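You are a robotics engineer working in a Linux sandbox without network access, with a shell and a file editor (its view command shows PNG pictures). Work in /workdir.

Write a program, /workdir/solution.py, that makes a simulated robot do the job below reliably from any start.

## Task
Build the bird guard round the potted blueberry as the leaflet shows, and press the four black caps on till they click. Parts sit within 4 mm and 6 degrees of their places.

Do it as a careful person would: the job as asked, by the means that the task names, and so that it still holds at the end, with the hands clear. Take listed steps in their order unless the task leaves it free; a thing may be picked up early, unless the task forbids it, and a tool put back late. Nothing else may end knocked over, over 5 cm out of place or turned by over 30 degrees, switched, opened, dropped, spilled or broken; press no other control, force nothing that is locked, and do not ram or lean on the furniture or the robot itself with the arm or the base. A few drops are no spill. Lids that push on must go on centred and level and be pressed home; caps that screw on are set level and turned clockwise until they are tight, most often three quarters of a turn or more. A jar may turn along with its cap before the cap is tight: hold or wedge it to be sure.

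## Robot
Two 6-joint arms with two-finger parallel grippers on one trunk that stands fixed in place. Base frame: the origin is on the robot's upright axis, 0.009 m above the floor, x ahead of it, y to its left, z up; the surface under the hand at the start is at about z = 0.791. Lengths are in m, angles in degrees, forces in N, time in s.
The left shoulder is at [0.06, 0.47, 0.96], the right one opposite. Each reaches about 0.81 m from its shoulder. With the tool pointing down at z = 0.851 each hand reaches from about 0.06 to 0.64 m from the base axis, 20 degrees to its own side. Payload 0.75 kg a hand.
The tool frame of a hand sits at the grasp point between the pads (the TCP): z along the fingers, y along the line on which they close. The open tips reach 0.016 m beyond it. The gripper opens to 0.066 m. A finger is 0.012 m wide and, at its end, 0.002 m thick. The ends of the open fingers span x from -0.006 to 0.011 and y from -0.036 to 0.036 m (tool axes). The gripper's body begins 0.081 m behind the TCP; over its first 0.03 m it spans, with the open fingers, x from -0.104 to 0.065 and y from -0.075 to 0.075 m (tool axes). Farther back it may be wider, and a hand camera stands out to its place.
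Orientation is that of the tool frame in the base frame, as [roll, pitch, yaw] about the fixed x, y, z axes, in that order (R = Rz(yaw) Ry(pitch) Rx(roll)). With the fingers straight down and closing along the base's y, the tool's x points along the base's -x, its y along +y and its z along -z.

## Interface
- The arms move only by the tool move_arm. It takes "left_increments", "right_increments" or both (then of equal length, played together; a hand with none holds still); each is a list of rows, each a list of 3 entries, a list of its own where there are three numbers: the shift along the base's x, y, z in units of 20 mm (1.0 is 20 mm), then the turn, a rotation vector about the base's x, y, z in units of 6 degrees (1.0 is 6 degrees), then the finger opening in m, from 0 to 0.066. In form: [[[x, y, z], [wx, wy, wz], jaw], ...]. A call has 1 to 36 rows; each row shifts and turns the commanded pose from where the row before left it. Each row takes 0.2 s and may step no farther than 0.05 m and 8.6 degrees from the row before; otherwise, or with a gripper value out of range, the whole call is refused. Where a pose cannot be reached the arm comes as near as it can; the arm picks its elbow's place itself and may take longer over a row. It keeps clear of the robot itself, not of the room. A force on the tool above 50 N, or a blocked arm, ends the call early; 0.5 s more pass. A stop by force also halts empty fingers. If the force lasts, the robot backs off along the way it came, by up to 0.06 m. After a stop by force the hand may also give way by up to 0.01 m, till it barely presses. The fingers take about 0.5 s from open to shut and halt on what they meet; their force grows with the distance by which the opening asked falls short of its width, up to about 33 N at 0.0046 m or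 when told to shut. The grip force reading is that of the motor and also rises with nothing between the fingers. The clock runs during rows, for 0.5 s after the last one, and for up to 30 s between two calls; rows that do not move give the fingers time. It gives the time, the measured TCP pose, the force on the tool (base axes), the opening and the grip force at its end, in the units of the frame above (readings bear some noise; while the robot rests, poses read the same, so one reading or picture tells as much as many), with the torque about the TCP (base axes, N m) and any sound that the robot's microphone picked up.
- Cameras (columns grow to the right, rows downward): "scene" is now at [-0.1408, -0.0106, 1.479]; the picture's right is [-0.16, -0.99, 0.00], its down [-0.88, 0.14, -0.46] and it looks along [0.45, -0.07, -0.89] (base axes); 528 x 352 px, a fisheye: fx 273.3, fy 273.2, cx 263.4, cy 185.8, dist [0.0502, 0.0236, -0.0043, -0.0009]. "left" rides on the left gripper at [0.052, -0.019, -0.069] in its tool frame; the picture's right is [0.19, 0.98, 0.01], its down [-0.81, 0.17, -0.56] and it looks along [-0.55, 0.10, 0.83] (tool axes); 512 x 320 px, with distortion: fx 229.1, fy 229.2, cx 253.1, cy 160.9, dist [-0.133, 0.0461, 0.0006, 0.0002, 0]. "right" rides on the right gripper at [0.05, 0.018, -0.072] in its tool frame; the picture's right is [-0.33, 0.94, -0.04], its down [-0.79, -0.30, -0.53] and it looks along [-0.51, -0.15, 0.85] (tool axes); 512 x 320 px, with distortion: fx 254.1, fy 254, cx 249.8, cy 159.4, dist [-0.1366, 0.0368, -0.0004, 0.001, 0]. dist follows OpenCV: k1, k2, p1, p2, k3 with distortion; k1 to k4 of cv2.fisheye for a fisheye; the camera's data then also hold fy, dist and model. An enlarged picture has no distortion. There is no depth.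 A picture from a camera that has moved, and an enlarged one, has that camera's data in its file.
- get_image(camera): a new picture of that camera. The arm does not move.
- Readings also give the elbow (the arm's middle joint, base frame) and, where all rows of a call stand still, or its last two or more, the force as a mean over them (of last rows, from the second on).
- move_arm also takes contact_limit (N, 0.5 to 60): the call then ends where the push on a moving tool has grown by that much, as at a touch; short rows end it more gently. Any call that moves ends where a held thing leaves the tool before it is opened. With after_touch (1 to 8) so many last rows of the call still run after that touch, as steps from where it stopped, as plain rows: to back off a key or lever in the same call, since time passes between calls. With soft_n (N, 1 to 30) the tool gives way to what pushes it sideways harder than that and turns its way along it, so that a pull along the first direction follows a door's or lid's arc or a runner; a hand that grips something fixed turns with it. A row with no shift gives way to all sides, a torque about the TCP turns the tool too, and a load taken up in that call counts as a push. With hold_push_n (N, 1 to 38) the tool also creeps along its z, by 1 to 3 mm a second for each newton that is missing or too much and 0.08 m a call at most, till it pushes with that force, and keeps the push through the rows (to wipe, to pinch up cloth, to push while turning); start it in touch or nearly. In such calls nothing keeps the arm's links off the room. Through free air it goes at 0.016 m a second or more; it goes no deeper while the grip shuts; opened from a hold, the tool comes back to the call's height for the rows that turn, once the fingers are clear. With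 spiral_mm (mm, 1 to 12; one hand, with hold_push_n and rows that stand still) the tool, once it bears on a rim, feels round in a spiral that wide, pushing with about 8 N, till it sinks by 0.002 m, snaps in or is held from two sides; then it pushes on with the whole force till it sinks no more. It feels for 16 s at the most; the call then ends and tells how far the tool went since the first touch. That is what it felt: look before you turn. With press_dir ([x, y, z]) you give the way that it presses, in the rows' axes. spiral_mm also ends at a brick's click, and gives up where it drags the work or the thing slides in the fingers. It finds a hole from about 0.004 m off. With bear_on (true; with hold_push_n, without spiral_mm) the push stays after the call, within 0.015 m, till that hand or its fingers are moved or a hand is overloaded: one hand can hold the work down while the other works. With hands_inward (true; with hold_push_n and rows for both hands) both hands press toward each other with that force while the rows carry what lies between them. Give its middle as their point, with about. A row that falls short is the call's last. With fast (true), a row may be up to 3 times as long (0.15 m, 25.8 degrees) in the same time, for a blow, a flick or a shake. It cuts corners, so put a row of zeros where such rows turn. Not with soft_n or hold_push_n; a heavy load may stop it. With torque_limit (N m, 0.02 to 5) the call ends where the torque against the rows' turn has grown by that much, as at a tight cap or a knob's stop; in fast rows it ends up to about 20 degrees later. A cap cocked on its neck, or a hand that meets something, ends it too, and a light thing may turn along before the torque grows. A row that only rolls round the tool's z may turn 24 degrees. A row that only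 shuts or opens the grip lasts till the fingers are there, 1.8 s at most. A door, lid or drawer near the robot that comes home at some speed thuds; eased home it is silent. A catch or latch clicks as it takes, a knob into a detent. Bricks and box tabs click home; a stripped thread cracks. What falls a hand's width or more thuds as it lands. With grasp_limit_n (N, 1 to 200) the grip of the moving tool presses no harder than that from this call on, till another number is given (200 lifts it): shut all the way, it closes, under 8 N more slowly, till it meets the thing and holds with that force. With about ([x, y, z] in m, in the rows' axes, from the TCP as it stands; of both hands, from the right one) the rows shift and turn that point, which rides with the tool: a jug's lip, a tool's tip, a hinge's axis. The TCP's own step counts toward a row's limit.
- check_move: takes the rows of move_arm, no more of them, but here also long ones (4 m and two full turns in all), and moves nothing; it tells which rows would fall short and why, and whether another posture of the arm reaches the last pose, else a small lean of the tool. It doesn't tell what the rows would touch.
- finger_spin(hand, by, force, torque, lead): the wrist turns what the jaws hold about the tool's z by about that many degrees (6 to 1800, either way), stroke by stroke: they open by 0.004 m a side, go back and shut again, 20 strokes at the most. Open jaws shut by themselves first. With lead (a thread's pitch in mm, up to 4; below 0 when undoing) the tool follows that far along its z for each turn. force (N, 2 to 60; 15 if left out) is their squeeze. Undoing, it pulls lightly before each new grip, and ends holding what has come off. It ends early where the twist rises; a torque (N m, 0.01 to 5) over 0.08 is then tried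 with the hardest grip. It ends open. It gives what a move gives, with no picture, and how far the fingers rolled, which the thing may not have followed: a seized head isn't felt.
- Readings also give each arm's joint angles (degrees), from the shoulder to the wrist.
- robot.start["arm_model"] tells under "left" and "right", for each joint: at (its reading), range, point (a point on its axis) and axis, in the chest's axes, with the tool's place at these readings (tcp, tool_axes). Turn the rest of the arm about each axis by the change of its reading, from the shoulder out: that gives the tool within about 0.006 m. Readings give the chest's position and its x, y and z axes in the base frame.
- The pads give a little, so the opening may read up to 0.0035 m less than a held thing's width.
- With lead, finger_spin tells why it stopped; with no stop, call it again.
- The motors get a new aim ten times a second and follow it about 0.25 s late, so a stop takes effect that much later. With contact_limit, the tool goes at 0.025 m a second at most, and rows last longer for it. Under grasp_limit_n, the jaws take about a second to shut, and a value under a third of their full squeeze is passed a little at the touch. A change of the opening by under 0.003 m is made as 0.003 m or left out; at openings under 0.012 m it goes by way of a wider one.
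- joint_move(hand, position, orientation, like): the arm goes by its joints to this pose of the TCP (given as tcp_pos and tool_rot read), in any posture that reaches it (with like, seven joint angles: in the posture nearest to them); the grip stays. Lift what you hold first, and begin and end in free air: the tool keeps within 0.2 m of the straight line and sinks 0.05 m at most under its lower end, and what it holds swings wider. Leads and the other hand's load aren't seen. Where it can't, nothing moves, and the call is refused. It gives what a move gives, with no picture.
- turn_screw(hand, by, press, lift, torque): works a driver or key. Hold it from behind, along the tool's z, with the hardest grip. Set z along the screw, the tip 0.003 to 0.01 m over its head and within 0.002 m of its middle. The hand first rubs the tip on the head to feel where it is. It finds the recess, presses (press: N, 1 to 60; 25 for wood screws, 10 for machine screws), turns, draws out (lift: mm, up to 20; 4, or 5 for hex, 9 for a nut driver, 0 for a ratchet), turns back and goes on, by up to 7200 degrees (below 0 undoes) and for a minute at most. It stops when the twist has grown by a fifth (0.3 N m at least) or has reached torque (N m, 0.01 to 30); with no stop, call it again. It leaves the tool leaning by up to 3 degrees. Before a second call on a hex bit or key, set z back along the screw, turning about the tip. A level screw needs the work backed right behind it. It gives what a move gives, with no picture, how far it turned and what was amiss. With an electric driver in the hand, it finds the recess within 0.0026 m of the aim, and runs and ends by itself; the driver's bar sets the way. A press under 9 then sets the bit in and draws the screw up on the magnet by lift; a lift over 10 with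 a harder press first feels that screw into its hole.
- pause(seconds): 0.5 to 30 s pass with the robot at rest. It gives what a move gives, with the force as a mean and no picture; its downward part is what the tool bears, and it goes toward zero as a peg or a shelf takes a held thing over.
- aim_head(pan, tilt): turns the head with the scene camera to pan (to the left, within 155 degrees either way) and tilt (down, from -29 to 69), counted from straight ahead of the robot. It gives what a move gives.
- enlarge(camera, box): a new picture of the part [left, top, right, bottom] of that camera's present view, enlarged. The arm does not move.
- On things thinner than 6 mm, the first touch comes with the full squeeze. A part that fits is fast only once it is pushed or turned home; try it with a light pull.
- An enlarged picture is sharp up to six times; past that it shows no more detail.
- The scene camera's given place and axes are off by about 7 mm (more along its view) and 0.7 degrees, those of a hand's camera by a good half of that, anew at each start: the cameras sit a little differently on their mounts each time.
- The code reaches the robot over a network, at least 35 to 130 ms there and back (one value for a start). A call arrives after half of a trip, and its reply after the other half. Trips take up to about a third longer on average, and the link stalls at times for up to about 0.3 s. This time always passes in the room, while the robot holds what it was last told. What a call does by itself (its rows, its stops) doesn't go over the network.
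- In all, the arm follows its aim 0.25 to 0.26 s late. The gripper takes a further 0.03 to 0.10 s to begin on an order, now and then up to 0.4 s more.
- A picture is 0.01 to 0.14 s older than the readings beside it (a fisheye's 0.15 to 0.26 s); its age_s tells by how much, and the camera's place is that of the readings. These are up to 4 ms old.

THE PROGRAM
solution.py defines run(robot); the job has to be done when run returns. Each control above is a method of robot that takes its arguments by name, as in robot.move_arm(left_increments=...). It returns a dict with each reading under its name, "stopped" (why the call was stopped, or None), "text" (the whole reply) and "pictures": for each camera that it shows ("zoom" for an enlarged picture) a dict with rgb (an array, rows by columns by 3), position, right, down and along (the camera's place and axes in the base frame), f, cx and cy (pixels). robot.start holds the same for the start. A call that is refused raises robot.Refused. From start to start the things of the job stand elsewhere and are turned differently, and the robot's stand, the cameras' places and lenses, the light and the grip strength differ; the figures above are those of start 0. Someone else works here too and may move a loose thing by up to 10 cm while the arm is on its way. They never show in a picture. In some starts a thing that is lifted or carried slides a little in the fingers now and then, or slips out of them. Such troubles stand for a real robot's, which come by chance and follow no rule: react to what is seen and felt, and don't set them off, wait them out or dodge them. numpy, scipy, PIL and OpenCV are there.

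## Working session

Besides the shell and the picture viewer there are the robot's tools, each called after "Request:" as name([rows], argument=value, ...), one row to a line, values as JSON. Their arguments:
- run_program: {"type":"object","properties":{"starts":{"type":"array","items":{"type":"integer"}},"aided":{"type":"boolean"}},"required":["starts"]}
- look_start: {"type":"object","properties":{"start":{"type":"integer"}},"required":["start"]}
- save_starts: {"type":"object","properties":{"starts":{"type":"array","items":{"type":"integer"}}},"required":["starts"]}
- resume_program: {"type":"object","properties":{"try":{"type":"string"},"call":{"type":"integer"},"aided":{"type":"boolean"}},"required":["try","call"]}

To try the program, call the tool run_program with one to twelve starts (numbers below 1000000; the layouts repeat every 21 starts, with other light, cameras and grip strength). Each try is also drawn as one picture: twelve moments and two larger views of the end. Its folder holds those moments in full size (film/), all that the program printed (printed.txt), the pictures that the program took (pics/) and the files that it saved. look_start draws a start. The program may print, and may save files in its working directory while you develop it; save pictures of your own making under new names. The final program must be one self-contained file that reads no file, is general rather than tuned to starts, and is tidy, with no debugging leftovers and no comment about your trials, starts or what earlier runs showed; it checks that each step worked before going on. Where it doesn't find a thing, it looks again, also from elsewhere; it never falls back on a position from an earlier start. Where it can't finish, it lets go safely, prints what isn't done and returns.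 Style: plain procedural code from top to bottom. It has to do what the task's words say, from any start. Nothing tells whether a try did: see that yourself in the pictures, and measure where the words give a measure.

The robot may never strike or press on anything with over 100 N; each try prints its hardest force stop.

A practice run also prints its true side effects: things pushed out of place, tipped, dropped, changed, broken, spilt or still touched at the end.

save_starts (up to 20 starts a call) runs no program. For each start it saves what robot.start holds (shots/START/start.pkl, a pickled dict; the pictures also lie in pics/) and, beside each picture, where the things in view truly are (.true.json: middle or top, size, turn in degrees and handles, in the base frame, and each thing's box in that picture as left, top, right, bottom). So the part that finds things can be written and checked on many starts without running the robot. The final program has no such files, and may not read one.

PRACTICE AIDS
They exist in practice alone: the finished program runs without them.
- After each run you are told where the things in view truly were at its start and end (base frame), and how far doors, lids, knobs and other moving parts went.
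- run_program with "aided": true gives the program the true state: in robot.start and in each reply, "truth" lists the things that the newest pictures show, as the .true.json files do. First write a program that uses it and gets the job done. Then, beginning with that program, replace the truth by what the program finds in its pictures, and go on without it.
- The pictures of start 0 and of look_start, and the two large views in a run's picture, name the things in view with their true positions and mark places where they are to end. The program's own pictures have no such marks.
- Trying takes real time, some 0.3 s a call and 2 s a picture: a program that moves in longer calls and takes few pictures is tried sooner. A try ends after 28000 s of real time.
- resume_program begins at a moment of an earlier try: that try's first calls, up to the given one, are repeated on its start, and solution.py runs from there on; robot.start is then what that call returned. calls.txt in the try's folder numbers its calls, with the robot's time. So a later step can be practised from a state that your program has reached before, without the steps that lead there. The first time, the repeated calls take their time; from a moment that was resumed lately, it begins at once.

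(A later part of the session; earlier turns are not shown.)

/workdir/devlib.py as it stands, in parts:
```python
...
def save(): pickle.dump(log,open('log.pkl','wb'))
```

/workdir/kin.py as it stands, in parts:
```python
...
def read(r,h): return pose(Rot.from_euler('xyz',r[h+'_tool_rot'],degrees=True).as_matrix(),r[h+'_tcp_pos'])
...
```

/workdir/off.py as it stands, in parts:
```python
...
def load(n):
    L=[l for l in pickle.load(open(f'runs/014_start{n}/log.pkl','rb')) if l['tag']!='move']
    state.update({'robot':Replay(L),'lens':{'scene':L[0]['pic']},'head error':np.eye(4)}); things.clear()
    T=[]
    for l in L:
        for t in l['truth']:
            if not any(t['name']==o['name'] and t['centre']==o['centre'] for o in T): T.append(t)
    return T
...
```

Request:
run_program(starts=[160,161,162,163,164,165,166,167,168,169,170,171])

```text
start 160: the program ran to its end; ended at 1096 s after 658 calls; force stops 0; side effects: none; picture: runs/046_start160/film.png
truly, at the start (base frame, m): grooved post middle [0.606, 0.208, 0.902], turned 84.0 degrees; mesh panel middle [0.599, 0.093, 0.878], turned -96.0 degrees; grooved post middle [0.537, 0.215, 0.902], turned 84.0 degrees; mesh panel middle [0.553, 0.098, 0.878], turned -96.0 degrees; grooved post middle [0.467, 0.222, 0.902], turned 84.0 degrees; mesh panel middle [0.503, 0.103, 0.878], turned -96.0 degrees; grooved post middle [0.398, 0.229, 0.902], turned 84.0 degrees; mesh panel middle [0.457, 0.107, 0.878], turned -96.0 degrees; little saucer middle [0.354, -0.211, 0.817], turned -96.0 degrees; potted blueberry middle [0.334, -0.394, 0.882], turned -59.0 degrees; mesh roof middle [0.491, -0.332, 0.824], turned -96.0 degrees; bird scarer middle [0.522, -0.214, 0.844],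 turned -96.0 degrees; post cap middle [0.408, 0.057, 0.82], turned 159.0 degrees; post cap middle [0.44, 0.281, 0.808], turned 100.0 degrees; post cap middle [0.321, 0.178, 0.808], turned -98.0 degrees; part-used water bottle middle [0.468, 0.633, 0.959], turned -153.0 degrees
truly, at the end (base frame, m): grooved post middle [0.439, -0.015, 0.908], turned 84.0 degrees; mesh panel middle [0.432, -0.083, 0.909], turned -95.0 degrees; grooved post middle [0.426, -0.153, 0.908], turned 84.0 degrees; mesh panel middle [0.495, -0.16, 0.909], turned 174.0 degrees; grooved post middle [0.564, -0.167, 0.908], turned -96.0 degrees; mesh panel middle [0.571, -0.097, 0.909], turned -96.0 degrees; grooved post middle [0.578, -0.028, 0.908], turned -96.0 degrees; mesh panel middle [0.509, -0.022, 0.909], turned -6.0 degrees; little saucer middle [0.501, -0.091, 0.823], turned 149.0 degrees; potted blueberry middle [0.501, -0.093, 0.891], turned -5.0 degrees; mesh roof middle [0.502, -0.089, 0.997], turned -96.0 degrees; bird scarer middle [0.503, -0.09, 1.023], turned -98.0 degrees; post cap middle [0.564, -0.167, 1.002], turned -117.0 degrees; post cap middle [0.578, -0.028, 1.002], turned 125.0 degrees; post cap middle [0.426, -0.153, 1.002], turned 179.0 degrees; post cap middle [0.439, -0.015, 1.002], turned 87.0 degrees
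The bird guard is built, and all four caps have clicked.

start 161: the program ran to its end; ended at 1101 s after 751 calls; force stops 0; side effects: none; picture: runs/046_start161/film.png
truly, at the start (base frame, m): grooved post middle [0.618, 0.21, 0.917], turned 90.0 degrees; mesh panel middle [0.624, 0.091, 0.892], turned -90.0 degrees; grooved post middle [0.546, 0.21, 0.917], turned 90.0 degrees; mesh panel middle [0.574, 0.091, 0.892], turned -90.0 degrees; grooved post middle [0.474, 0.21, 0.917], turned 90.0 degrees; mesh panel middle [0.525, 0.091, 0.892], turned -90.0 degrees; grooved post middle [0.402, 0.211, 0.917], turned 90.0 degrees; mesh panel middle [0.475, 0.092, 0.892], turned -90.0 degrees; little saucer middle [0.4, -0.246, 0.83], turned -90.0 degrees; potted blueberry middle [0.398, -0.356, 0.897], turned -90.0 degrees; mesh roof middle [0.553, -0.357, 0.837], turned -90.0 degrees; bird scarer middle [0.573, -0.233, 0.858], turned -90.0 degrees; post cap middle [0.384, 0.037, 0.833], turned 65.0 degrees; post cap middle [0.323, 0.035, 0.821], turned -144.0 degrees; post cap middle [0.368, 0.326, 0.821], turned 145.0 degrees; guard board middle [0.501, -0.108, 0.825], turned -90.0 degrees
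truly, at the end (base frame, m): grooved post middle [0.469, -0.012, 0.923], turned 68.0 degrees; mesh panel middle [0.443, -0.079, 0.925], turned -112.0 degrees; grooved post middle [0.415, -0.145, 0.923], turned 68.0 degrees; mesh panel middle [0.576, -0.132, 0.925], turned -112.0 degrees; grooved post middle [0.548, -0.199, 0.923], turned -22.0 degrees; mesh panel middle [0.482, -0.172, 0.925], turned 158.0 degrees; grooved post middle [0.602, -0.066, 0.923], turned -22.0 degrees; mesh panel middle [0.537, -0.039, 0.925], turned -22.0 degrees; little saucer middle [0.509, -0.105, 0.835], turned -21.0 degrees; potted blueberry middle [0.507, -0.106, 0.907], turned -43.0 degrees; mesh roof middle [0.509, -0.104, 1.015], turned -112.0 degrees; bird scarer middle [0.508, -0.105, 1.042], turned -114.0 degrees; post cap middle [0.602, -0.066, 1.021], turned -108.0 degrees; post cap middle [0.469, -0.012, 1.021], turned 112.0 degrees; post cap middle [0.548, -0.199, 1.021], turned 140.0 degrees; post cap middle [0.415, -0.145, 1.021], turned 107.0 degrees
truly, parts that move: small spray bottle trigger turns from 0 (shut) to 20 (open) degrees: -0 at the start, -0 to -0 on the way, -0 at the end
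The bird guard is built, and all four caps have clicked.

start 162: the program ran to its end; ended at 1020 s after 665 calls; force stops 0; side effects: none; picture: runs/046_start162/film.png
truly, at the start (base frame, m): grooved post middle [0.526, 0.231, 0.902], turned 86.0 degrees; mesh panel middle [0.532, 0.109, 0.877], turned -91.0 degrees; grooved post middle [0.453, 0.232, 0.902], turned 89.0 degrees; mesh panel middle [0.481, 0.11, 0.877], turned -91.0 degrees; grooved post middle [0.379, 0.232, 0.902], turned 89.0 degrees; mesh panel middle [0.43, 0.111, 0.877], turned -91.0 degrees; grooved post middle [0.306, 0.233, 0.902], turned 89.0 degrees; mesh panel middle [0.375, 0.111, 0.877], turned -91.0 degrees; little saucer middle [0.3, -0.233, 0.812], turned -91.0 degrees; potted blueberry middle [0.29, -0.41, 0.881], turned -119.0 degrees; mesh roof middle [0.455, -0.348, 0.82], turned -91.0 degrees; bird scarer middle [0.476, -0.221, 0.841], turned -91.0 degrees; post cap middle [0.262, 0.031, 0.816], turned 57.0 degrees; post cap middle [0.326, 0.036, 0.816], turned 79.0 degrees; post cap middle [0.225, -0.039, 0.803], turned 94.0 degrees; sown clay pot middle [0.29, 0.72, 0.836], turned 32.0 degrees
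truly, at the end (base frame, m): grooved post middle [0.372, -0.019, 0.908], turned 179.0 degrees; grooved post middle [0.369, -0.166, 0.908], turned -1.0 degrees; mesh panel middle [0.371, -0.092, 0.91], turned -91.0 degrees; grooved post middle [0.516, -0.169, 0.908], turned -1.0 degrees; mesh panel middle [0.518, -0.095, 0.91], turned -91.0 degrees; grooved post middle [0.519, -0.022, 0.908], turned 89.0 degrees; mesh panel middle [0.443, -0.167, 0.91], turned 179.0 degrees; little saucer middle [0.443, -0.093, 0.818], turned -63.0 degrees; potted blueberry middle [0.443, -0.094, 0.891], turned -48.0 degrees; mesh roof middle [0.445, -0.095, 1.002], turned -1.0 degrees; bird scarer middle [0.445, -0.095, 1.029], turned -92.0 degrees; post cap middle [0.519, -0.022, 1.008], turned 100.0 degrees; post cap middle [0.369, -0.166, 1.008], turned 152.0 degrees; post cap middle [0.372, -0.019, 1.008], turned 177.0 degrees; post cap middle [0.516, -0.169, 1.008], turned -158.0 degrees; small spray bottle trigger middle [0.549, -0.608, 0.971], turned to -0.0 degrees (shut 0.0, open 20.0)
truly, parts that move: small spray bottle trigger turns from 0 (shut) to 20 (open) degrees: -0 at the start, -0 to -0 on the way, -0 at the end
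The bird guard is built, and all four caps have clicked.

start 163: the simulator could not run this start; take another

start 164: the simulator could not run this start; take another

start 165: the program ran to its end; ended at 1042 s after 677 calls; force stops 0; side effects: none; picture: runs/046_start165/film.png
truly, at the start (base frame, m): grooved post middle [0.553, 0.229, 0.913], turned 91.0 degrees; mesh panel middle [0.563, 0.112, 0.889], turned -89.0 degrees; grooved post middle [0.482, 0.228, 0.913], turned 91.0 degrees; mesh panel middle [0.514, 0.111, 0.889], turned -89.0 degrees; grooved post middle [0.411, 0.226, 0.913], turned 91.0 degrees; mesh panel middle [0.465, 0.11, 0.889], turned -89.0 degrees; grooved post middle [0.34, 0.224, 0.913], turned 91.0 degrees; mesh panel middle [0.416, 0.109, 0.889], turned -89.0 degrees; little saucer middle [0.301, 0.029, 0.827], turned 50.0 degrees; potted blueberry middle [0.353, -0.335, 0.893], turned -89.0 degrees; mesh roof middle [0.506, -0.331, 0.834], turned -89.0 degrees; bird scarer middle [0.521, -0.208, 0.855], turned -89.0 degrees; post cap middle [0.399, 0.308, 0.818], turned 117.0 degrees; post cap middle [0.299, 0.233, 0.83], turned -42.0 degrees; post cap middle [0.27, -0.057, 0.818], turned -161.0 degrees; post cap middle [0.622, 0.1, 0.818], turned -78.0 degrees
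truly, at the end (base frame, m): grooved post middle [0.53, -0.171, 0.919], turned 92.0 degrees; mesh panel middle [0.455, -0.032, 0.921], turned -179.0 degrees; grooved post middle [0.384, -0.033, 0.919], turned 2.0 degrees; mesh panel middle [0.386, -0.104, 0.921], turned -88.0 degrees; grooved post middle [0.388, -0.175, 0.919], turned 2.0 degrees; mesh panel middle [0.528, -0.1, 0.921], turned -88.0 degrees; grooved post middle [0.526, -0.029, 0.919], turned 92.0 degrees; mesh panel middle [0.459, -0.173, 0.921], turned -178.0 degrees; little saucer middle [0.457, -0.102, 0.832], turned 74.0 degrees; potted blueberry middle [0.457, -0.102, 0.903], turned -37.0 degrees; mesh roof middle [0.459, -0.103, 1.01], turned -88.0 degrees; bird scarer middle [0.459, -0.103, 1.036], turned -89.0 degrees; post cap middle [0.388, -0.175, 1.016], turned 120.0 degrees; post cap middle [0.526, -0.029, 1.016], turned 109.0 degrees; post cap middle [0.53, -0.171, 1.016], turned -91.0 degrees; post cap middle [0.384, -0.033, 1.016], turned -70.0 degrees
The bird guard is built, and all four caps have clicked.

start 166: the program ran to its end; ended at 951 s after 600 calls; force stops 0; side effects: none; picture: runs/046_start166/film.png
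truly, at the start (base frame, m): grooved post middle [0.57, 0.325, 0.918], turned 89.0 degrees; mesh panel middle [0.575, 0.205, 0.892], turned -91.0 degrees; grooved post middle [0.497, 0.327, 0.918], turned 175.0 degrees; mesh panel middle [0.524, 0.206, 0.892], turned -91.0 degrees; grooved post middle [0.424, 0.328, 0.918], turned 89.0 degrees; mesh panel middle [0.474, 0.207, 0.892], turned -91.0 degrees; grooved post middle [0.352, 0.329, 0.918], turned 89.0 degrees; mesh panel middle [0.424, 0.208, 0.892], turned -91.0 degrees; little saucer middle [0.343, -0.133, 0.829], turned -91.0 degrees; potted blueberry middle [0.321, -0.314, 0.897], turned -131.0 degrees; mesh roof middle [0.497, -0.247, 0.836], turned -91.0 degrees; bird scarer middle [0.518, -0.122, 0.858], turned -91.0 degrees; post cap middle [0.305, 0.08, 0.832], turned 112.0 degrees; post cap middle [0.411, 0.39, 0.819], turned -125.0 degrees; post cap middle [0.267, 0.008, 0.819], turned 176.0 degrees; guard board middle [0.448, 0.006, 0.824], turned -91.0 degrees
truly, at the end (base frame, m): grooved post middle [0.521, 0.1, 0.923], turned 97.0 degrees; mesh panel middle [0.53, 0.028, 0.925], turned -83.0 degrees; grooved post middle [0.539, -0.044, 0.923], turned -173.0 degrees; mesh panel middle [0.468, -0.053, 0.925], turned -173.0 degrees; grooved post middle [0.394, -0.061, 0.923], turned 97.0 degrees; mesh panel middle [0.45, 0.092, 0.925], turned 7.0 degrees; grooved post middle [0.377, 0.083, 0.923], turned -173.0 degrees; mesh panel middle [0.385, 0.011, 0.925], turned -83.0 degrees; little saucer middle [0.459, 0.019, 0.835], turned 15.0 degrees; potted blueberry middle [0.457, 0.018, 0.906], turned -74.0 degrees; mesh roof middle [0.458, 0.019, 1.017], turned 7.0 degrees; bird scarer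 middle [0.458, 0.019, 1.044], turned -85.0 degrees; post cap middle [0.521, 0.1, 1.023], turned 100.0 degrees; post cap middle [0.394, -0.061, 1.023], turned 165.0 degrees; post cap middle [0.377, 0.083, 1.023], turned 139.0 degrees; post cap middle [0.539, -0.044, 1.023], turned -101.0 degrees
truly, parts that move: small spray bottle trigger turns from 0 (shut) to 20 (open) degrees: -0 at the start, -0 to -0 on the way, -0 at the end
Setback: the roof is not seen where it should be.
The bird guard is built, and all four caps have clicked.

start 167: the simulator could not run this start; take another

start 168: the program ran to its end; ended at 1093 s after 683 calls; force stops 0; side effects: none; picture: runs/046_start168/film.png
truly, at the start (base frame, m): grooved post middle [0.589, 0.303, 0.899], turned 94.0 degrees; mesh panel middle [0.605, 0.186, 0.874], turned -86.0 degrees; grooved post middle [0.519, 0.298, 0.899], turned 94.0 degrees; mesh panel middle [0.556, 0.183, 0.874], turned -86.0 degrees; grooved post middle [0.448, 0.293, 0.899], turned 94.0 degrees; mesh panel middle [0.507, 0.179, 0.874], turned -86.0 degrees; grooved post middle [0.377, 0.287, 0.899], turned 94.0 degrees; mesh panel middle [0.439, 0.162, 0.874], turned -73.0 degrees; little saucer middle [0.41, -0.162, 0.812], turned -86.0 degrees; potted blueberry middle [0.416, -0.27, 0.879], turned -86.0 degrees; mesh roof middle [0.568, -0.26, 0.82], turned -86.0 degrees; bird scarer middle [0.578, -0.136, 0.84], turned -86.0 degrees; post cap middle [0.392, 0.055, 0.815], turned -99.0 degrees; post cap middle [0.332, 0.322, 0.803], turned -55.0 degrees; post cap middle [0.404, 0.375, 0.803], turned -106.0 degrees; post cap middle [0.308, 0.162, 0.803], turned -126.0 degrees
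truly, at the end (base frame, m): grooved post middle [0.55, 0.057, 0.905], turned 110.0 degrees; mesh panel middle [0.573, -0.011, 0.906], turned -70.0 degrees; grooved post middle [0.416, 0.009, 0.905], turned 110.0 degrees; mesh panel middle [0.532, -0.101, 0.906], turned -160.0 degrees; grooved post middle [0.464, -0.125, 0.905], turned 20.0 degrees; mesh panel middle [0.483, 0.034, 0.906], turned -160.0 degrees; grooved post middle [0.598, -0.077, 0.905], turned -70.0 degrees; mesh panel middle [0.441, -0.058, 0.906], turned -70.0 degrees; little saucer middle [0.506, -0.035, 0.818], turned -15.0 degrees; potted blueberry middle [0.506, -0.036, 0.888], turned -36.0 degrees; mesh roof middle [0.509, -0.034, 0.995], turned -70.0 degrees; bird scarer middle [0.509, -0.034, 1.022], turned -131.0 degrees; post cap middle [0.598, -0.077, 1.001], turned 59.0 degrees; post cap middle [0.416, 0.009, 1.001], turned 56.0 degrees; post cap middle [0.464, -0.125, 1.001], turned 160.0 degrees; post cap middle [0.55, 0.057, 1.001], turned 101.0 degrees
The bird guard is built, and all four caps have clicked.

start 169: the program ran to its end; ended at 1096 s after 676 calls; force stops 0; side effects: none; picture: runs/046_start169/film.png
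truly, at the start (base frame, m): grooved post middle [0.557, 0.333, 0.908], turned -179.0 degrees; mesh panel middle [0.574, 0.213, 0.883], turned -85.0 degrees; grooved post middle [0.484, 0.327, 0.908], turned 95.0 degrees; mesh panel middle [0.524, 0.209, 0.883], turned -85.0 degrees; grooved post middle [0.411, 0.321, 0.908], turned 95.0 degrees; mesh panel middle [0.473, 0.205, 0.883], turned -85.0 degrees; grooved post middle [0.338, 0.316, 0.908], turned 95.0 degrees; mesh panel middle [0.422, 0.201, 0.883], turned -85.0 degrees; little saucer middle [0.376, -0.149, 0.819], turned -85.0 degrees; potted blueberry middle [0.383, -0.26, 0.887], turned -85.0 degrees; mesh roof middle [0.54, -0.248, 0.826], turned -85.0 degrees; bird scarer middle [0.55, -0.12, 0.848], turned -85.0 degrees; post cap middle [0.289, 0.04, 0.809], turned -142.0 degrees; post cap middle [0.339, 0.129, 0.822], turned 147.0 degrees; post cap middle [0.297, 0.286, 0.822], turned -160.0 degrees; post cap middle [0.637, 0.145, 0.809], turned -6.0 degrees
truly, at the end (base frame, m): grooved post middle [0.53, 0.108, 0.914], turned -166.0 degrees; mesh panel middle [0.546, 0.037, 0.916], turned -76.0 degrees; grooved post middle [0.422, -0.069, 0.914], turned 104.0 degrees; mesh panel middle [0.493, -0.052, 0.916], turned -166.0 degrees; grooved post middle [0.387, 0.073, 0.914], turned -166.0 degrees; mesh panel middle [0.458, 0.09, 0.916], turned 14.0 degrees; grooved post middle [0.564, -0.035, 0.914], turned -76.0 degrees; mesh panel middle [0.405, 0.002, 0.916], turned -76.0 degrees; little saucer middle [0.476, 0.018, 0.824], turned 137.0 degrees; potted blueberry middle [0.475, 0.017, 0.897], turned -32.0 degrees; mesh roof middle [0.477, 0.018, 1.008], turned 14.0 degrees; bird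 scarer middle [0.477, 0.018, 1.035], turned -79.0 degrees; post cap middle [0.564, -0.035, 1.014], turned -85.0 degrees; post cap middle [0.53, 0.108, 1.014], turned 85.0 degrees; post cap middle [0.422, -0.069, 1.014], turned 163.0 degrees; post cap middle [0.387, 0.073, 1.014], turned -41.0 degrees
The bird guard is built, and all four caps have clicked.

start 170: the program ran to its end; ended at 1077 s after 640 calls; force stops 0; side effects: none; picture: runs/046_start170/film.png
truly, at the start (base frame, m): grooved post middle [0.523, 0.187, 0.908], turned 91.0 degrees; mesh panel middle [0.532, 0.069, 0.883], turned -89.0 degrees; grooved post middle [0.451, 0.186, 0.908], turned -90.0 degrees; mesh panel middle [0.482, 0.068, 0.883], turned -89.0 degrees; grooved post middle [0.379, 0.185, 0.908], turned 91.0 degrees; mesh panel middle [0.432, 0.067, 0.883], turned -89.0 degrees; grooved post middle [0.308, 0.184, 0.908], turned -2.0 degrees; mesh panel middle [0.382, 0.067, 0.883], turned -89.0 degrees; little saucer middle [0.314, -0.273, 0.82], turned -89.0 degrees; potted blueberry middle [0.314, -0.383, 0.887], turned -89.0 degrees; mesh roof middle [0.469, -0.381, 0.827], turned -89.0 degrees; bird scarer middle [0.486, -0.256, 0.848], turned -89.0 degrees; post cap middle [0.261, 0.253, 0.811], turned -82.0 degrees; post cap middle [0.32, 0.227, 0.811], turned -32.0 degrees; post cap middle [0.331, 0.056, 0.823], turned 39.0 degrees; post cap middle [0.219, 0.061, 0.811], turned -106.0 degrees
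truly, at the end (base frame, m): grooved post middle [0.379, -0.205, 0.914], turned 90.0 degrees; mesh panel middle [0.379, -0.133, 0.916], turned -90.0 degrees; grooved post middle [0.378, -0.061, 0.914], turned -180.0 degrees; mesh panel middle [0.45, -0.061, 0.916], turned -180.0 degrees; grooved post middle [0.523, -0.204, 0.914], turned 0.0 degrees; mesh panel middle [0.523, -0.132, 0.916], turned -90.0 degrees; grooved post middle [0.522, -0.06, 0.914], turned -90.0 degrees; mesh panel middle [0.452, -0.204, 0.916], turned -180.0 degrees; little saucer middle [0.451, -0.132, 0.826], turned 152.0 degrees; potted blueberry middle [0.448, -0.133, 0.897], turned -39.0 degrees; mesh roof middle [0.451, -0.132, 1.006], turned -90.0 degrees; bird scarer middle [0.451, -0.132, 1.033], turned -92.0 degrees; post cap middle [0.379, -0.205, 1.012], turned -53.0 degrees; post cap middle [0.378, -0.061, 1.012], turned 64.0 degrees; post cap middle [0.523, -0.204, 1.012], turned -120.0 degrees; post cap middle [0.522, -0.06, 1.012], turned -114.0 degrees
The bird guard is built, and all four caps have clicked.

start 171: the program ran to its end; ended at 1154 s after 711 calls; force stops 0; side effects: none; picture: runs/046_start171/film.png
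truly, at the start (base frame, m): grooved post middle [0.61, 0.296, 0.901], turned 95.0 degrees; mesh panel middle [0.627, 0.185, 0.876], turned -85.0 degrees; grooved post middle [0.537, 0.29, 0.901], turned 95.0 degrees; mesh panel middle [0.578, 0.172, 0.876], turned -85.0 degrees; grooved post middle [0.465, 0.283, 0.901], turned 95.0 degrees; mesh panel middle [0.527, 0.168, 0.876], turned -85.0 degrees; grooved post middle [0.392, 0.276, 0.901], turned 95.0 degrees; mesh panel middle [0.477, 0.163, 0.876], turned -85.0 degrees; little saucer middle [0.435, -0.185, 0.812], turned -85.0 degrees; potted blueberry middle [0.443, -0.295, 0.881], turned -85.0 degrees; mesh roof middle [0.599, -0.282, 0.82], turned -85.0 degrees; bird scarer middle [0.607, -0.154, 0.841], turned -85.0 degrees; post cap middle [0.563, 0.343, 0.803], turned -154.0 degrees; post cap middle [0.398, 0.214, 0.816], turned 158.0 degrees; post cap middle [0.401, 0.332, 0.803], turned 179.0 degrees; post cap middle [0.34, 0.108, 0.808], turned -150.0 degrees
truly, at the end (base frame, m): grooved post middle [0.434, -0.003, 0.907], turned 28.0 degrees; mesh panel middle [0.469, -0.067, 0.909], turned -62.0 degrees; grooved post middle [0.562, 0.067, 0.907], turned 119.0 degrees; mesh panel middle [0.596, 0.002, 0.909], turned -61.0 degrees; grooved post middle [0.503, -0.13, 0.907], turned 118.0 degrees; mesh panel middle [0.568, -0.095, 0.909], turned -152.0 degrees; grooved post middle [0.632, -0.061, 0.907], turned -61.0 degrees; mesh panel middle [0.499, 0.033, 0.909], turned -151.0 degrees; little saucer middle [0.532, -0.033, 0.818], turned 160.0 degrees; potted blueberry middle [0.531, -0.034, 0.89], turned -27.0 degrees; mesh roof middle [0.534, -0.031, 1.0], turned -61.0 degrees; bird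 scarer middle [0.534, -0.031, 1.028], turned -122.0 degrees; post cap middle [0.632, -0.061, 1.006], turned -154.0 degrees; post cap middle [0.562, 0.067, 1.006], turned 157.0 degrees; post cap middle [0.503, -0.13, 1.006], turned -170.0 degrees; post cap middle [0.434, -0.003, 1.006], turned -155.0 degrees
The bird guard is built, and all four caps have clicked.
```

View /workdir/runs/046_start171/film.png

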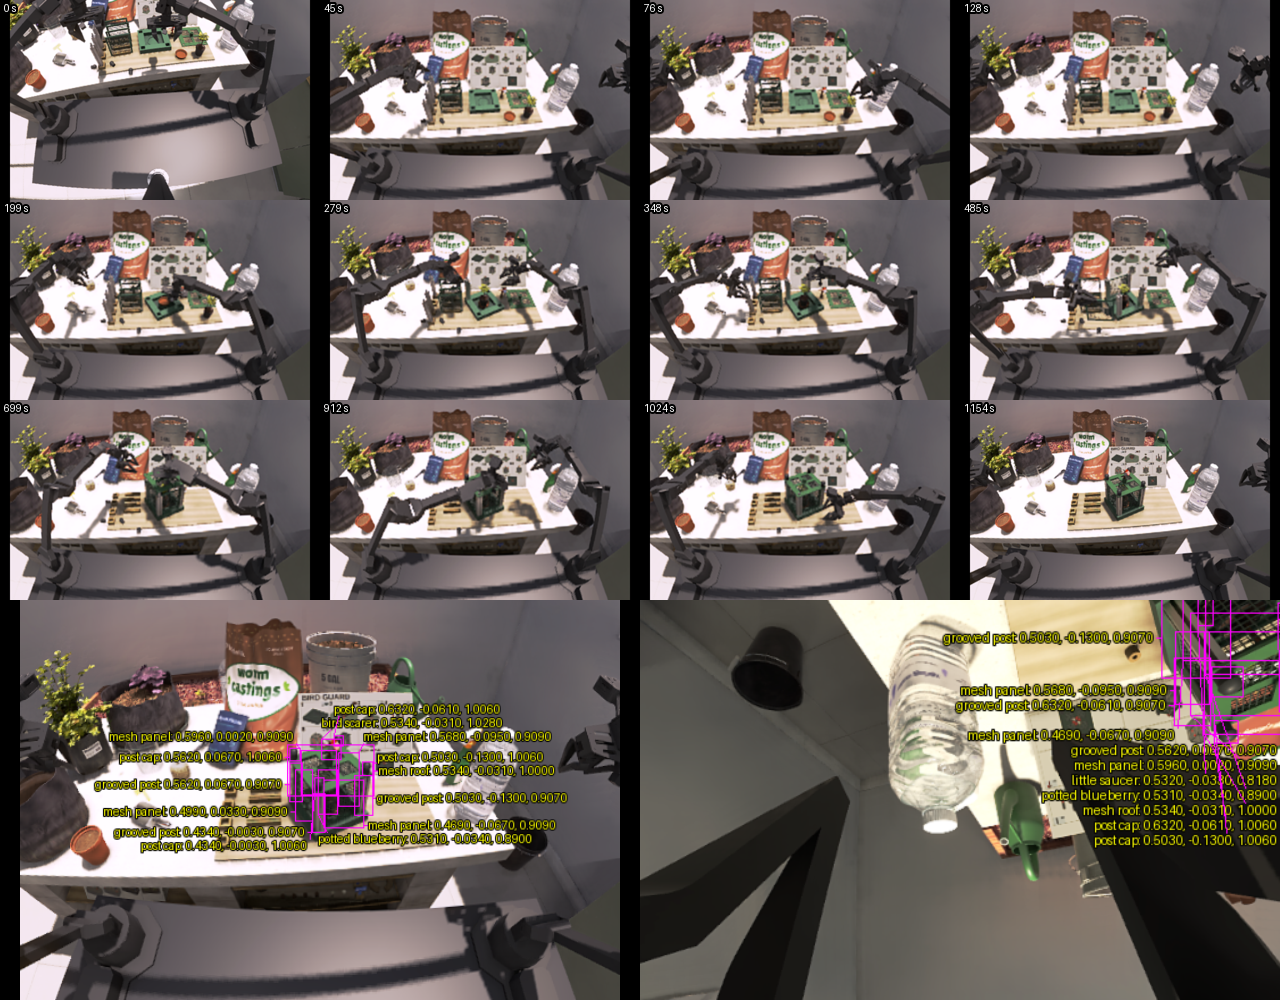

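```bash
cd /workdir && ls runs/046_start171 runs/046_start171/film; python3 - <<'EOF'
import sys,ast
src=open('/workdir/solution.py').read()
t=ast.parse(src)
for n in t.body:
    if isinstance(n,ast.FunctionDef) and ('base' in n.name or n.name in('seats',)):
        print(ast.get_source_segment(src,n)); print()
EOF
```

```text
runs/046_start171:
calls.txt
film
film.png
pics
printed.txt
solution.py

runs/046_start171/film:
00_0s.png
01_45s.png
02_76s.png
03_128s.png
04_199s.png
05_279s.png
06_348s.png
07_485s.png
08_699s.png
09_912s.png
10_1024s.png
11_1154s.png
def find_base(view):
    spots = shift(*grid(0.5 + span(0.2, 0.005), span(0.3, 0.005), [state['board height']]))
    guesses = sweep(view, coloured_field(view, 'base', []), 'base', (spots @ turn(Z, a) for a in span(44, 4)), 3)
    return best_match([view], 'base', guesses, leeway(8, 8, 0.3, 2), [])

def sight_base(hand):
    """The base's pose in the frame of the hand's camera, or None."""
    base = things[0]
    view = snap(hand, body(base), 0.035)
    if view is None:
        return None
    eye = view['eye']
    ray = turn(X, 15)
    about_ray = eye @ ray @ turn(Z, span(9, 3)) @ inv(eye @ ray)
    a, b, c = grid(span(8, 0.4), span(8, 0.4), span(0.016, 0.016))
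    across_ray = eye @ turn(X, a) @ turn(Y, b) @ shift(z=c) @ inv(eye)
    guesses = sweep(view, edge_field(view, 3), 'base', (across_ray @ pose for pose in about_ray @ base['pose']), 2)
    view['play'] = 0
    seen = {'kind': 'base', 'pose': best_match([view], 'base', guesses, leeway(4, 4, 1.5, 1.5), arm_things(hand))[0]}
    fit([view], [([seen], leeway(20, 20, 5, 5))], arm_things(hand))
    return inv(eye) @ seen['pose'] if rate([view], 'base', seen['pose'][None], 1, arm_things(hand))[0] > 0.45 else None

def seats():
    """Each part's pose on the base in the leaflet's order, the far ones first."""
    corners = [(PITCH, PITCH), (PITCH, -PITCH), (-PITCH, -PITCH), (-PITCH, PITCH)]
    roof = BASE_FLOOR + POST_SHOULDER
    order = [('saucer', 0, 0, BASE_FLOOR, 0), ('plant', 0, 0, BASE_FLOOR + SAUCER_FLOOR, 0)]
    order += [('post', x, y, BASE_FLOOR, 0) for x, y in corners]
    order += [('panel', PITCH, 0, BASE_TOP, yaw) for yaw in (0, -90, 90, 180)]
    order += [('roof', 0, 0, roof, 0)] + [('cap', x, y, roof + ROOF_PLATE, 0) for x, y in corners]
    order += [('scarer', 0, 0, roof + ROOF_PLATE, 0)]
    return [(kind, turn(Z, yaw) @ shift(*mm([x, y, z]))) for kind, x, y, z, yaw in order]

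def move_base():
    """Slide the base a little if the arms then reach round it better. Say whether that is settled."""
    base, goal = things[0], best_stand()
    grip, costs = square_grips('base')
    grip, costs = (twins('base', np.eye(4))[:, None] @ grip).reshape(-1, 4, 4), np.tile(costs, 4)
    stops = [(base['pose'][None], 0, 0), (goal[None], 0, 0)]
    cost, g, hand = min((*cheapest(hand, base, (grip, costs), stops)[:2], hand) for hand in SIDE)
    if base.get('slid') or cost == np.inf or np.allclose(goal, base['pose']):
        return True
    if not take(hand, base, grip[g]):
        return False
    base['slid'] = True
    feel(hand, shift(z=0.001) @ goal @ arms[hand]['grip'], step=0.005)
    let_go(hand)
    base['pose'] = on_board(base['pose'])
    if not follow_guard(look(body(base), margin=0.03)):
        raise Setback('the base is not where it was slid')
    return True
```

View /workdir/start0/pics/000_scene.png

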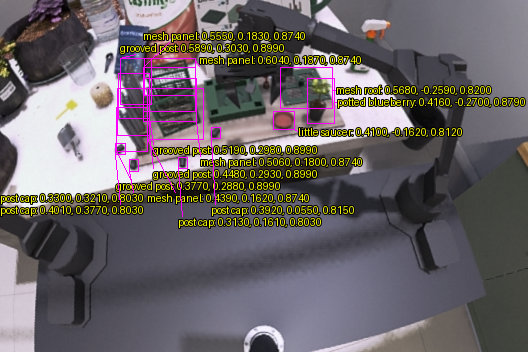

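```bash
cd /workdir && md5sum solution.py runs/046_start171/solution.py runs/045_start159/solution.py && python3 - <<'EOF'
import numpy as np
# end truth of run 046 (mm, degrees): posts, panels, saucer, plant, roof, scarer, caps
D={
160:([(439,-15,908,84),(426,-153,908,84),(564,-167,908,-96),(578,-28,908,-96)],[(432,-83,909,-95),(495,-160,909,174),(571,-97,909,-96),(509,-22,909,-6)],(501,-91),(501,-93),(502,-89,997,-96),(503,-90,1023),[(564,-167,1002),(578,-28,1002),(426,-153,1002),(439,-15,1002)]),
161:([(469,-12,923,68),(415,-145,923,68),(548,-199,923,-22),(602,-66,923,-22)],[(443,-79,925,-112),(576,-132,925,-112),(482,-172,925,158),(537,-39,925,-22)],(509,-105),(507,-106),(509,-104,1015,-112),(508,-105,1042),[(602,-66,1021),(469,-12,1021),(548,-199,1021),(415,-145,1021)]),
162:([(372,-19,908,179),(369,-166,908,-1),(516,-169,908,-1),(519,-22,908,89)],[(371,-92,910,-91),(518,-95,910,-91),(443,-167,910,179)],(443,-93),(443,-94),(445,-95,1002,-1),(445,-95,1029),[(519,-22,1008),(369,-166,1008),(372,-19,1008),(516,-169,1008)]),
165:([(530,-171,919,92),(384,-33,919,2),(388,-175,919,2),(526,-29,919,92)],[(455,-32,921,-179),(386,-104,921,-88),(528,-100,921,-88),(459,-173,921,-178)],(457,-102),(457,-102),(459,-103,1010,-88),(459,-103,1036),[(388,-175,1016),(526,-29,1016),(530,-171,1016),(384,-33,1016)]),
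166:([(521,100,923,97),(539,-44,923,-173),(394,-61,923,97),(377,83,923,-173)],[(530,28,925,-83),(468,-53,925,-173),(450,92,925,7),(385,11,925,-83)],(459,19),(457,18),(458,19,1017,7),(458,19,1044),[(521,100,1023),(394,-61,1023),(377,83,1023),(539,-44,1023)]),
168:([(550,57,905,110),(416,9,905,110),(464,-125,905,20),(598,-77,905,-70)],[(573,-11,906,-70),(532,-101,906,-160),(483,34,906,-160),(441,-58,906,-70)],(506,-35),(506,-36),(509,-34,995,-70),(509,-34,1022),[(598,-77,1001),(416,9,1001),(464,-125,1001),(550,57,1001)]),
169:([(530,108,914,-166),(422,-69,914,104),(387,73,914,-166),(564,-35,914,-76)],[(546,37,916,-76),(493,-52,916,-166),(458,90,916,14),(405,2,916,-76)],(476,18),(475,17),(477,18,1008,14),(477,18,1035),[(564,-35,1014),(530,108,1014),(422,-69,1014),(387,73,1014)]),
170:([(379,-205,914,90),(378,-61,914,-180),(523,-204,914,0),(522,-60,914,-90)],[(379,-133,916,-90),(450,-61,916,-180),(523,-132,916,-90),(452,-204,916,-180)],(451,-132),(448,-133),(451,-132,1006,-90),(451,-132,1033),[(379,-205,1012),(378,-61,1012),(523,-204,1012),(522,-60,1012)]),
171:([(434,-3,907,28),(562,67,907,119),(503,-130,907,118),(632,-61,907,-61)],[(469,-67,909,-62),(596,2,909,-61),(568,-95,909,-152),(499,33,909,-151)],(532,-33),(531,-34),(534,-31,1000,-61),(534,-31,1028),[(632,-61,1006),(562,67,1006),(503,-130,1006),(434,-3,1006)]),
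}
n=np.linalg.norm
for s,(po,pa,sa,pl,ro,sc,ca) in D.items():
    po,pa,ca=map(np.array,(po,pa,ca)); c=po[:,:2].mean(0)
    mids=[(a[:2]+b[:2])/2 for i,a in enumerate(po) for b in po[:i]]
    yaw=max(abs((a-po[0,3]+45)%90-45) for a in [*po[:,3],*pa[:,3],ro[3]])
    print(s,'panels',len(pa),'off %.1f'%max(min(n(p[:2]-m) for m in mids) for p in pa),
      'saucer %.1f plant %.1f roof %.1f scarer %.1f'%tuple(n(np.array(x[:2])-c) for x in (sa,pl,ro,sc)),
      'caps %.1f'%max(min(n(k[:2]-p[:2]) for p in po) for k in ca),'cap-roof',set((ca[:,2]-ro[2]).tolist()),'yaw',yaw)
EOF
ls runs/046_start162/pics | tail -8; ls runs/046_start162/film
```

```text
6026aa280e76965589dd6afa028d6f15  solution.py
6026aa280e76965589dd6afa028d6f15  runs/046_start171/solution.py
6026aa280e76965589dd6afa028d6f15  runs/045_start159/solution.py
160 panels 4 off 1.1 saucer 0.8 plant 2.4 roof 1.8 scarer 1.5 caps 0.0 cap-roof {5} yaw 1
161 panels 4 off 1.5 saucer 0.7 plant 1.6 roof 1.6 scarer 0.7 caps 0.0 cap-roof {6} yaw 0
162 panels 3 off 0.7 saucer 1.4 plant 1.0 roof 1.4 scarer 1.4 caps 0.0 cap-roof {6} yaw 0
165 panels 4 off 1.0 saucer 0.0 plant 0.0 roof 2.2 scarer 2.2 caps 0.0 cap-roof {6} yaw 1
166 panels 4 off 1.6 saucer 1.3 plant 1.7 roof 0.6 scarer 0.6 caps 0.0 cap-roof {6} yaw 0
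168 panels 4 off 1.4 saucer 1.4 plant 2.2 roof 2.0 scarer 2.0 caps 0.0 cap-roof {6} yaw 0
169 panels 4 off 1.1 saucer 1.3 plant 2.4 roof 1.8 scarer 1.8 caps 0.0 cap-roof {6} yaw 0
170 panels 4 off 1.1 saucer 0.7 plant 2.5 roof 0.7 scarer 0.7 caps 0.0 cap-roof {6} yaw 0
171 panels 4 off 1.4 saucer 1.5 plant 2.9 roof 1.5 scarer 1.5 caps 0.0 cap-roof {6} yaw 1
708_zoom.json
708_zoom.png
709_zoom.json
709_zoom.png
710_zoom.json
710_zoom.png
711_zoom.json
711_zoom.png
00_0s.png
01_25s.png
02_73s.png
03_101s.png
04_151s.png
05_225s.png
06_289s.png
07_435s.png
08_545s.png
09_677s.png
10_933s.png
11_1020s.png
```

View /workdir/runs/046_start162/film.png

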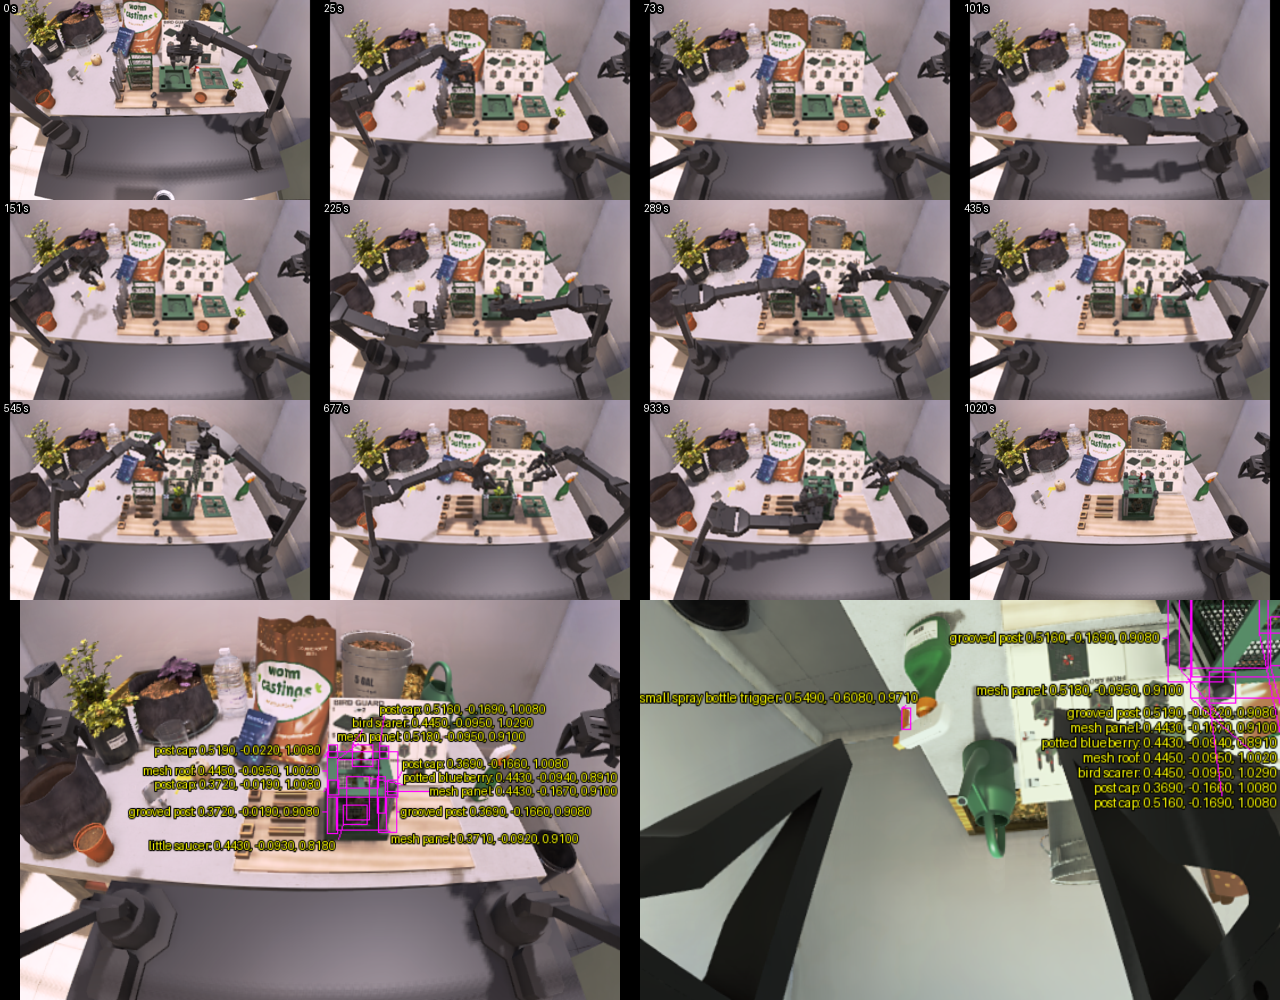

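```bash
cd /workdir && python3 - <<'EOF'
import json,glob,numpy as np
from PIL import Image,ImageDraw
fs=sorted(glob.glob('runs/046_start162/pics/*_zoom.json'))
sel=[]
for f in fs:
    j=json.load(open(f)); p=j.get('position')
    if p and p[1]>0.05 and p[0]>0.1: sel.append((f,np.round(p,2)))
print(len(fs),len(sel)); 
for s in sel[-24:]: print(s)
pick=sel[-24:][::2]
W=Image.new('RGB',(4*384,3*240))
for i,(f,p) in enumerate(pick):
    im=Image.open(f.replace('.json','.png')).convert('RGB').resize((384,240)); ImageDraw.Draw(im).text((3,3),f.split('/')[-1],fill='yellow')
    W.paste(im,(i%4*384,i//4*240))
W.save('v/check162.png')
EOF
```

```text
289 53
('runs/046_start162/pics/338_zoom.json', array([0.48, 0.14, 1.12]))
('runs/046_start162/pics/350_zoom.json', array([0.48, 0.14, 1.12]))
('runs/046_start162/pics/357_zoom.json', array([0.48, 0.14, 1.12]))
('runs/046_start162/pics/375_zoom.json', array([0.44, 0.07, 1.12]))
('runs/046_start162/pics/381_zoom.json', array([0.44, 0.07, 1.12]))
('runs/046_start162/pics/391_zoom.json', array([0.44, 0.07, 1.12]))
('runs/046_start162/pics/398_zoom.json', array([0.44, 0.07, 1.12]))
('runs/046_start162/pics/403_zoom.json', array([0.52, 0.25, 0.97]))
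('runs/046_start162/pics/414_zoom.json', array([0.52, 0.23, 0.96]))
('runs/046_start162/pics/444_zoom.json', array([0.47, 0.23, 0.99]))
('runs/046_start162/pics/450_zoom.json', array([0.47, 0.22, 0.98]))
('runs/046_start162/pics/491_zoom.json', array([0.49, 0.14, 1.09]))
('runs/046_start162/pics/500_zoom.json', array([0.49, 0.14, 1.09]))
('runs/046_start162/pics/507_zoom.json', array([0.49, 0.14, 1.09]))
('runs/046_start162/pics/523_zoom.json', array([0.51, 0.06, 1.02]))
('runs/046_start162/pics/529_zoom.json', array([0.51, 0.06, 0.99]))
('runs/046_start162/pics/560_zoom.json', array([0.49, 0.12, 1.11]))
('runs/046_start162/pics/567_zoom.json', array([0.48, 0.12, 1.11]))
('runs/046_start162/pics/574_zoom.json', array([0.48, 0.12, 1.11]))
('runs/046_start162/pics/592_zoom.json', array([0.51, 0.27, 0.93]))
('runs/046_start162/pics/684_zoom.json', array([0.48, 0.14, 1.11]))
('runs/046_start162/pics/692_zoom.json', array([0.48, 0.14, 1.11]))
('runs/046_start162/pics/702_zoom.json', array([0.48, 0.14, 1.11]))
('runs/046_start162/pics/709_zoom.json', array([0.48, 0.14, 1.11]))
```

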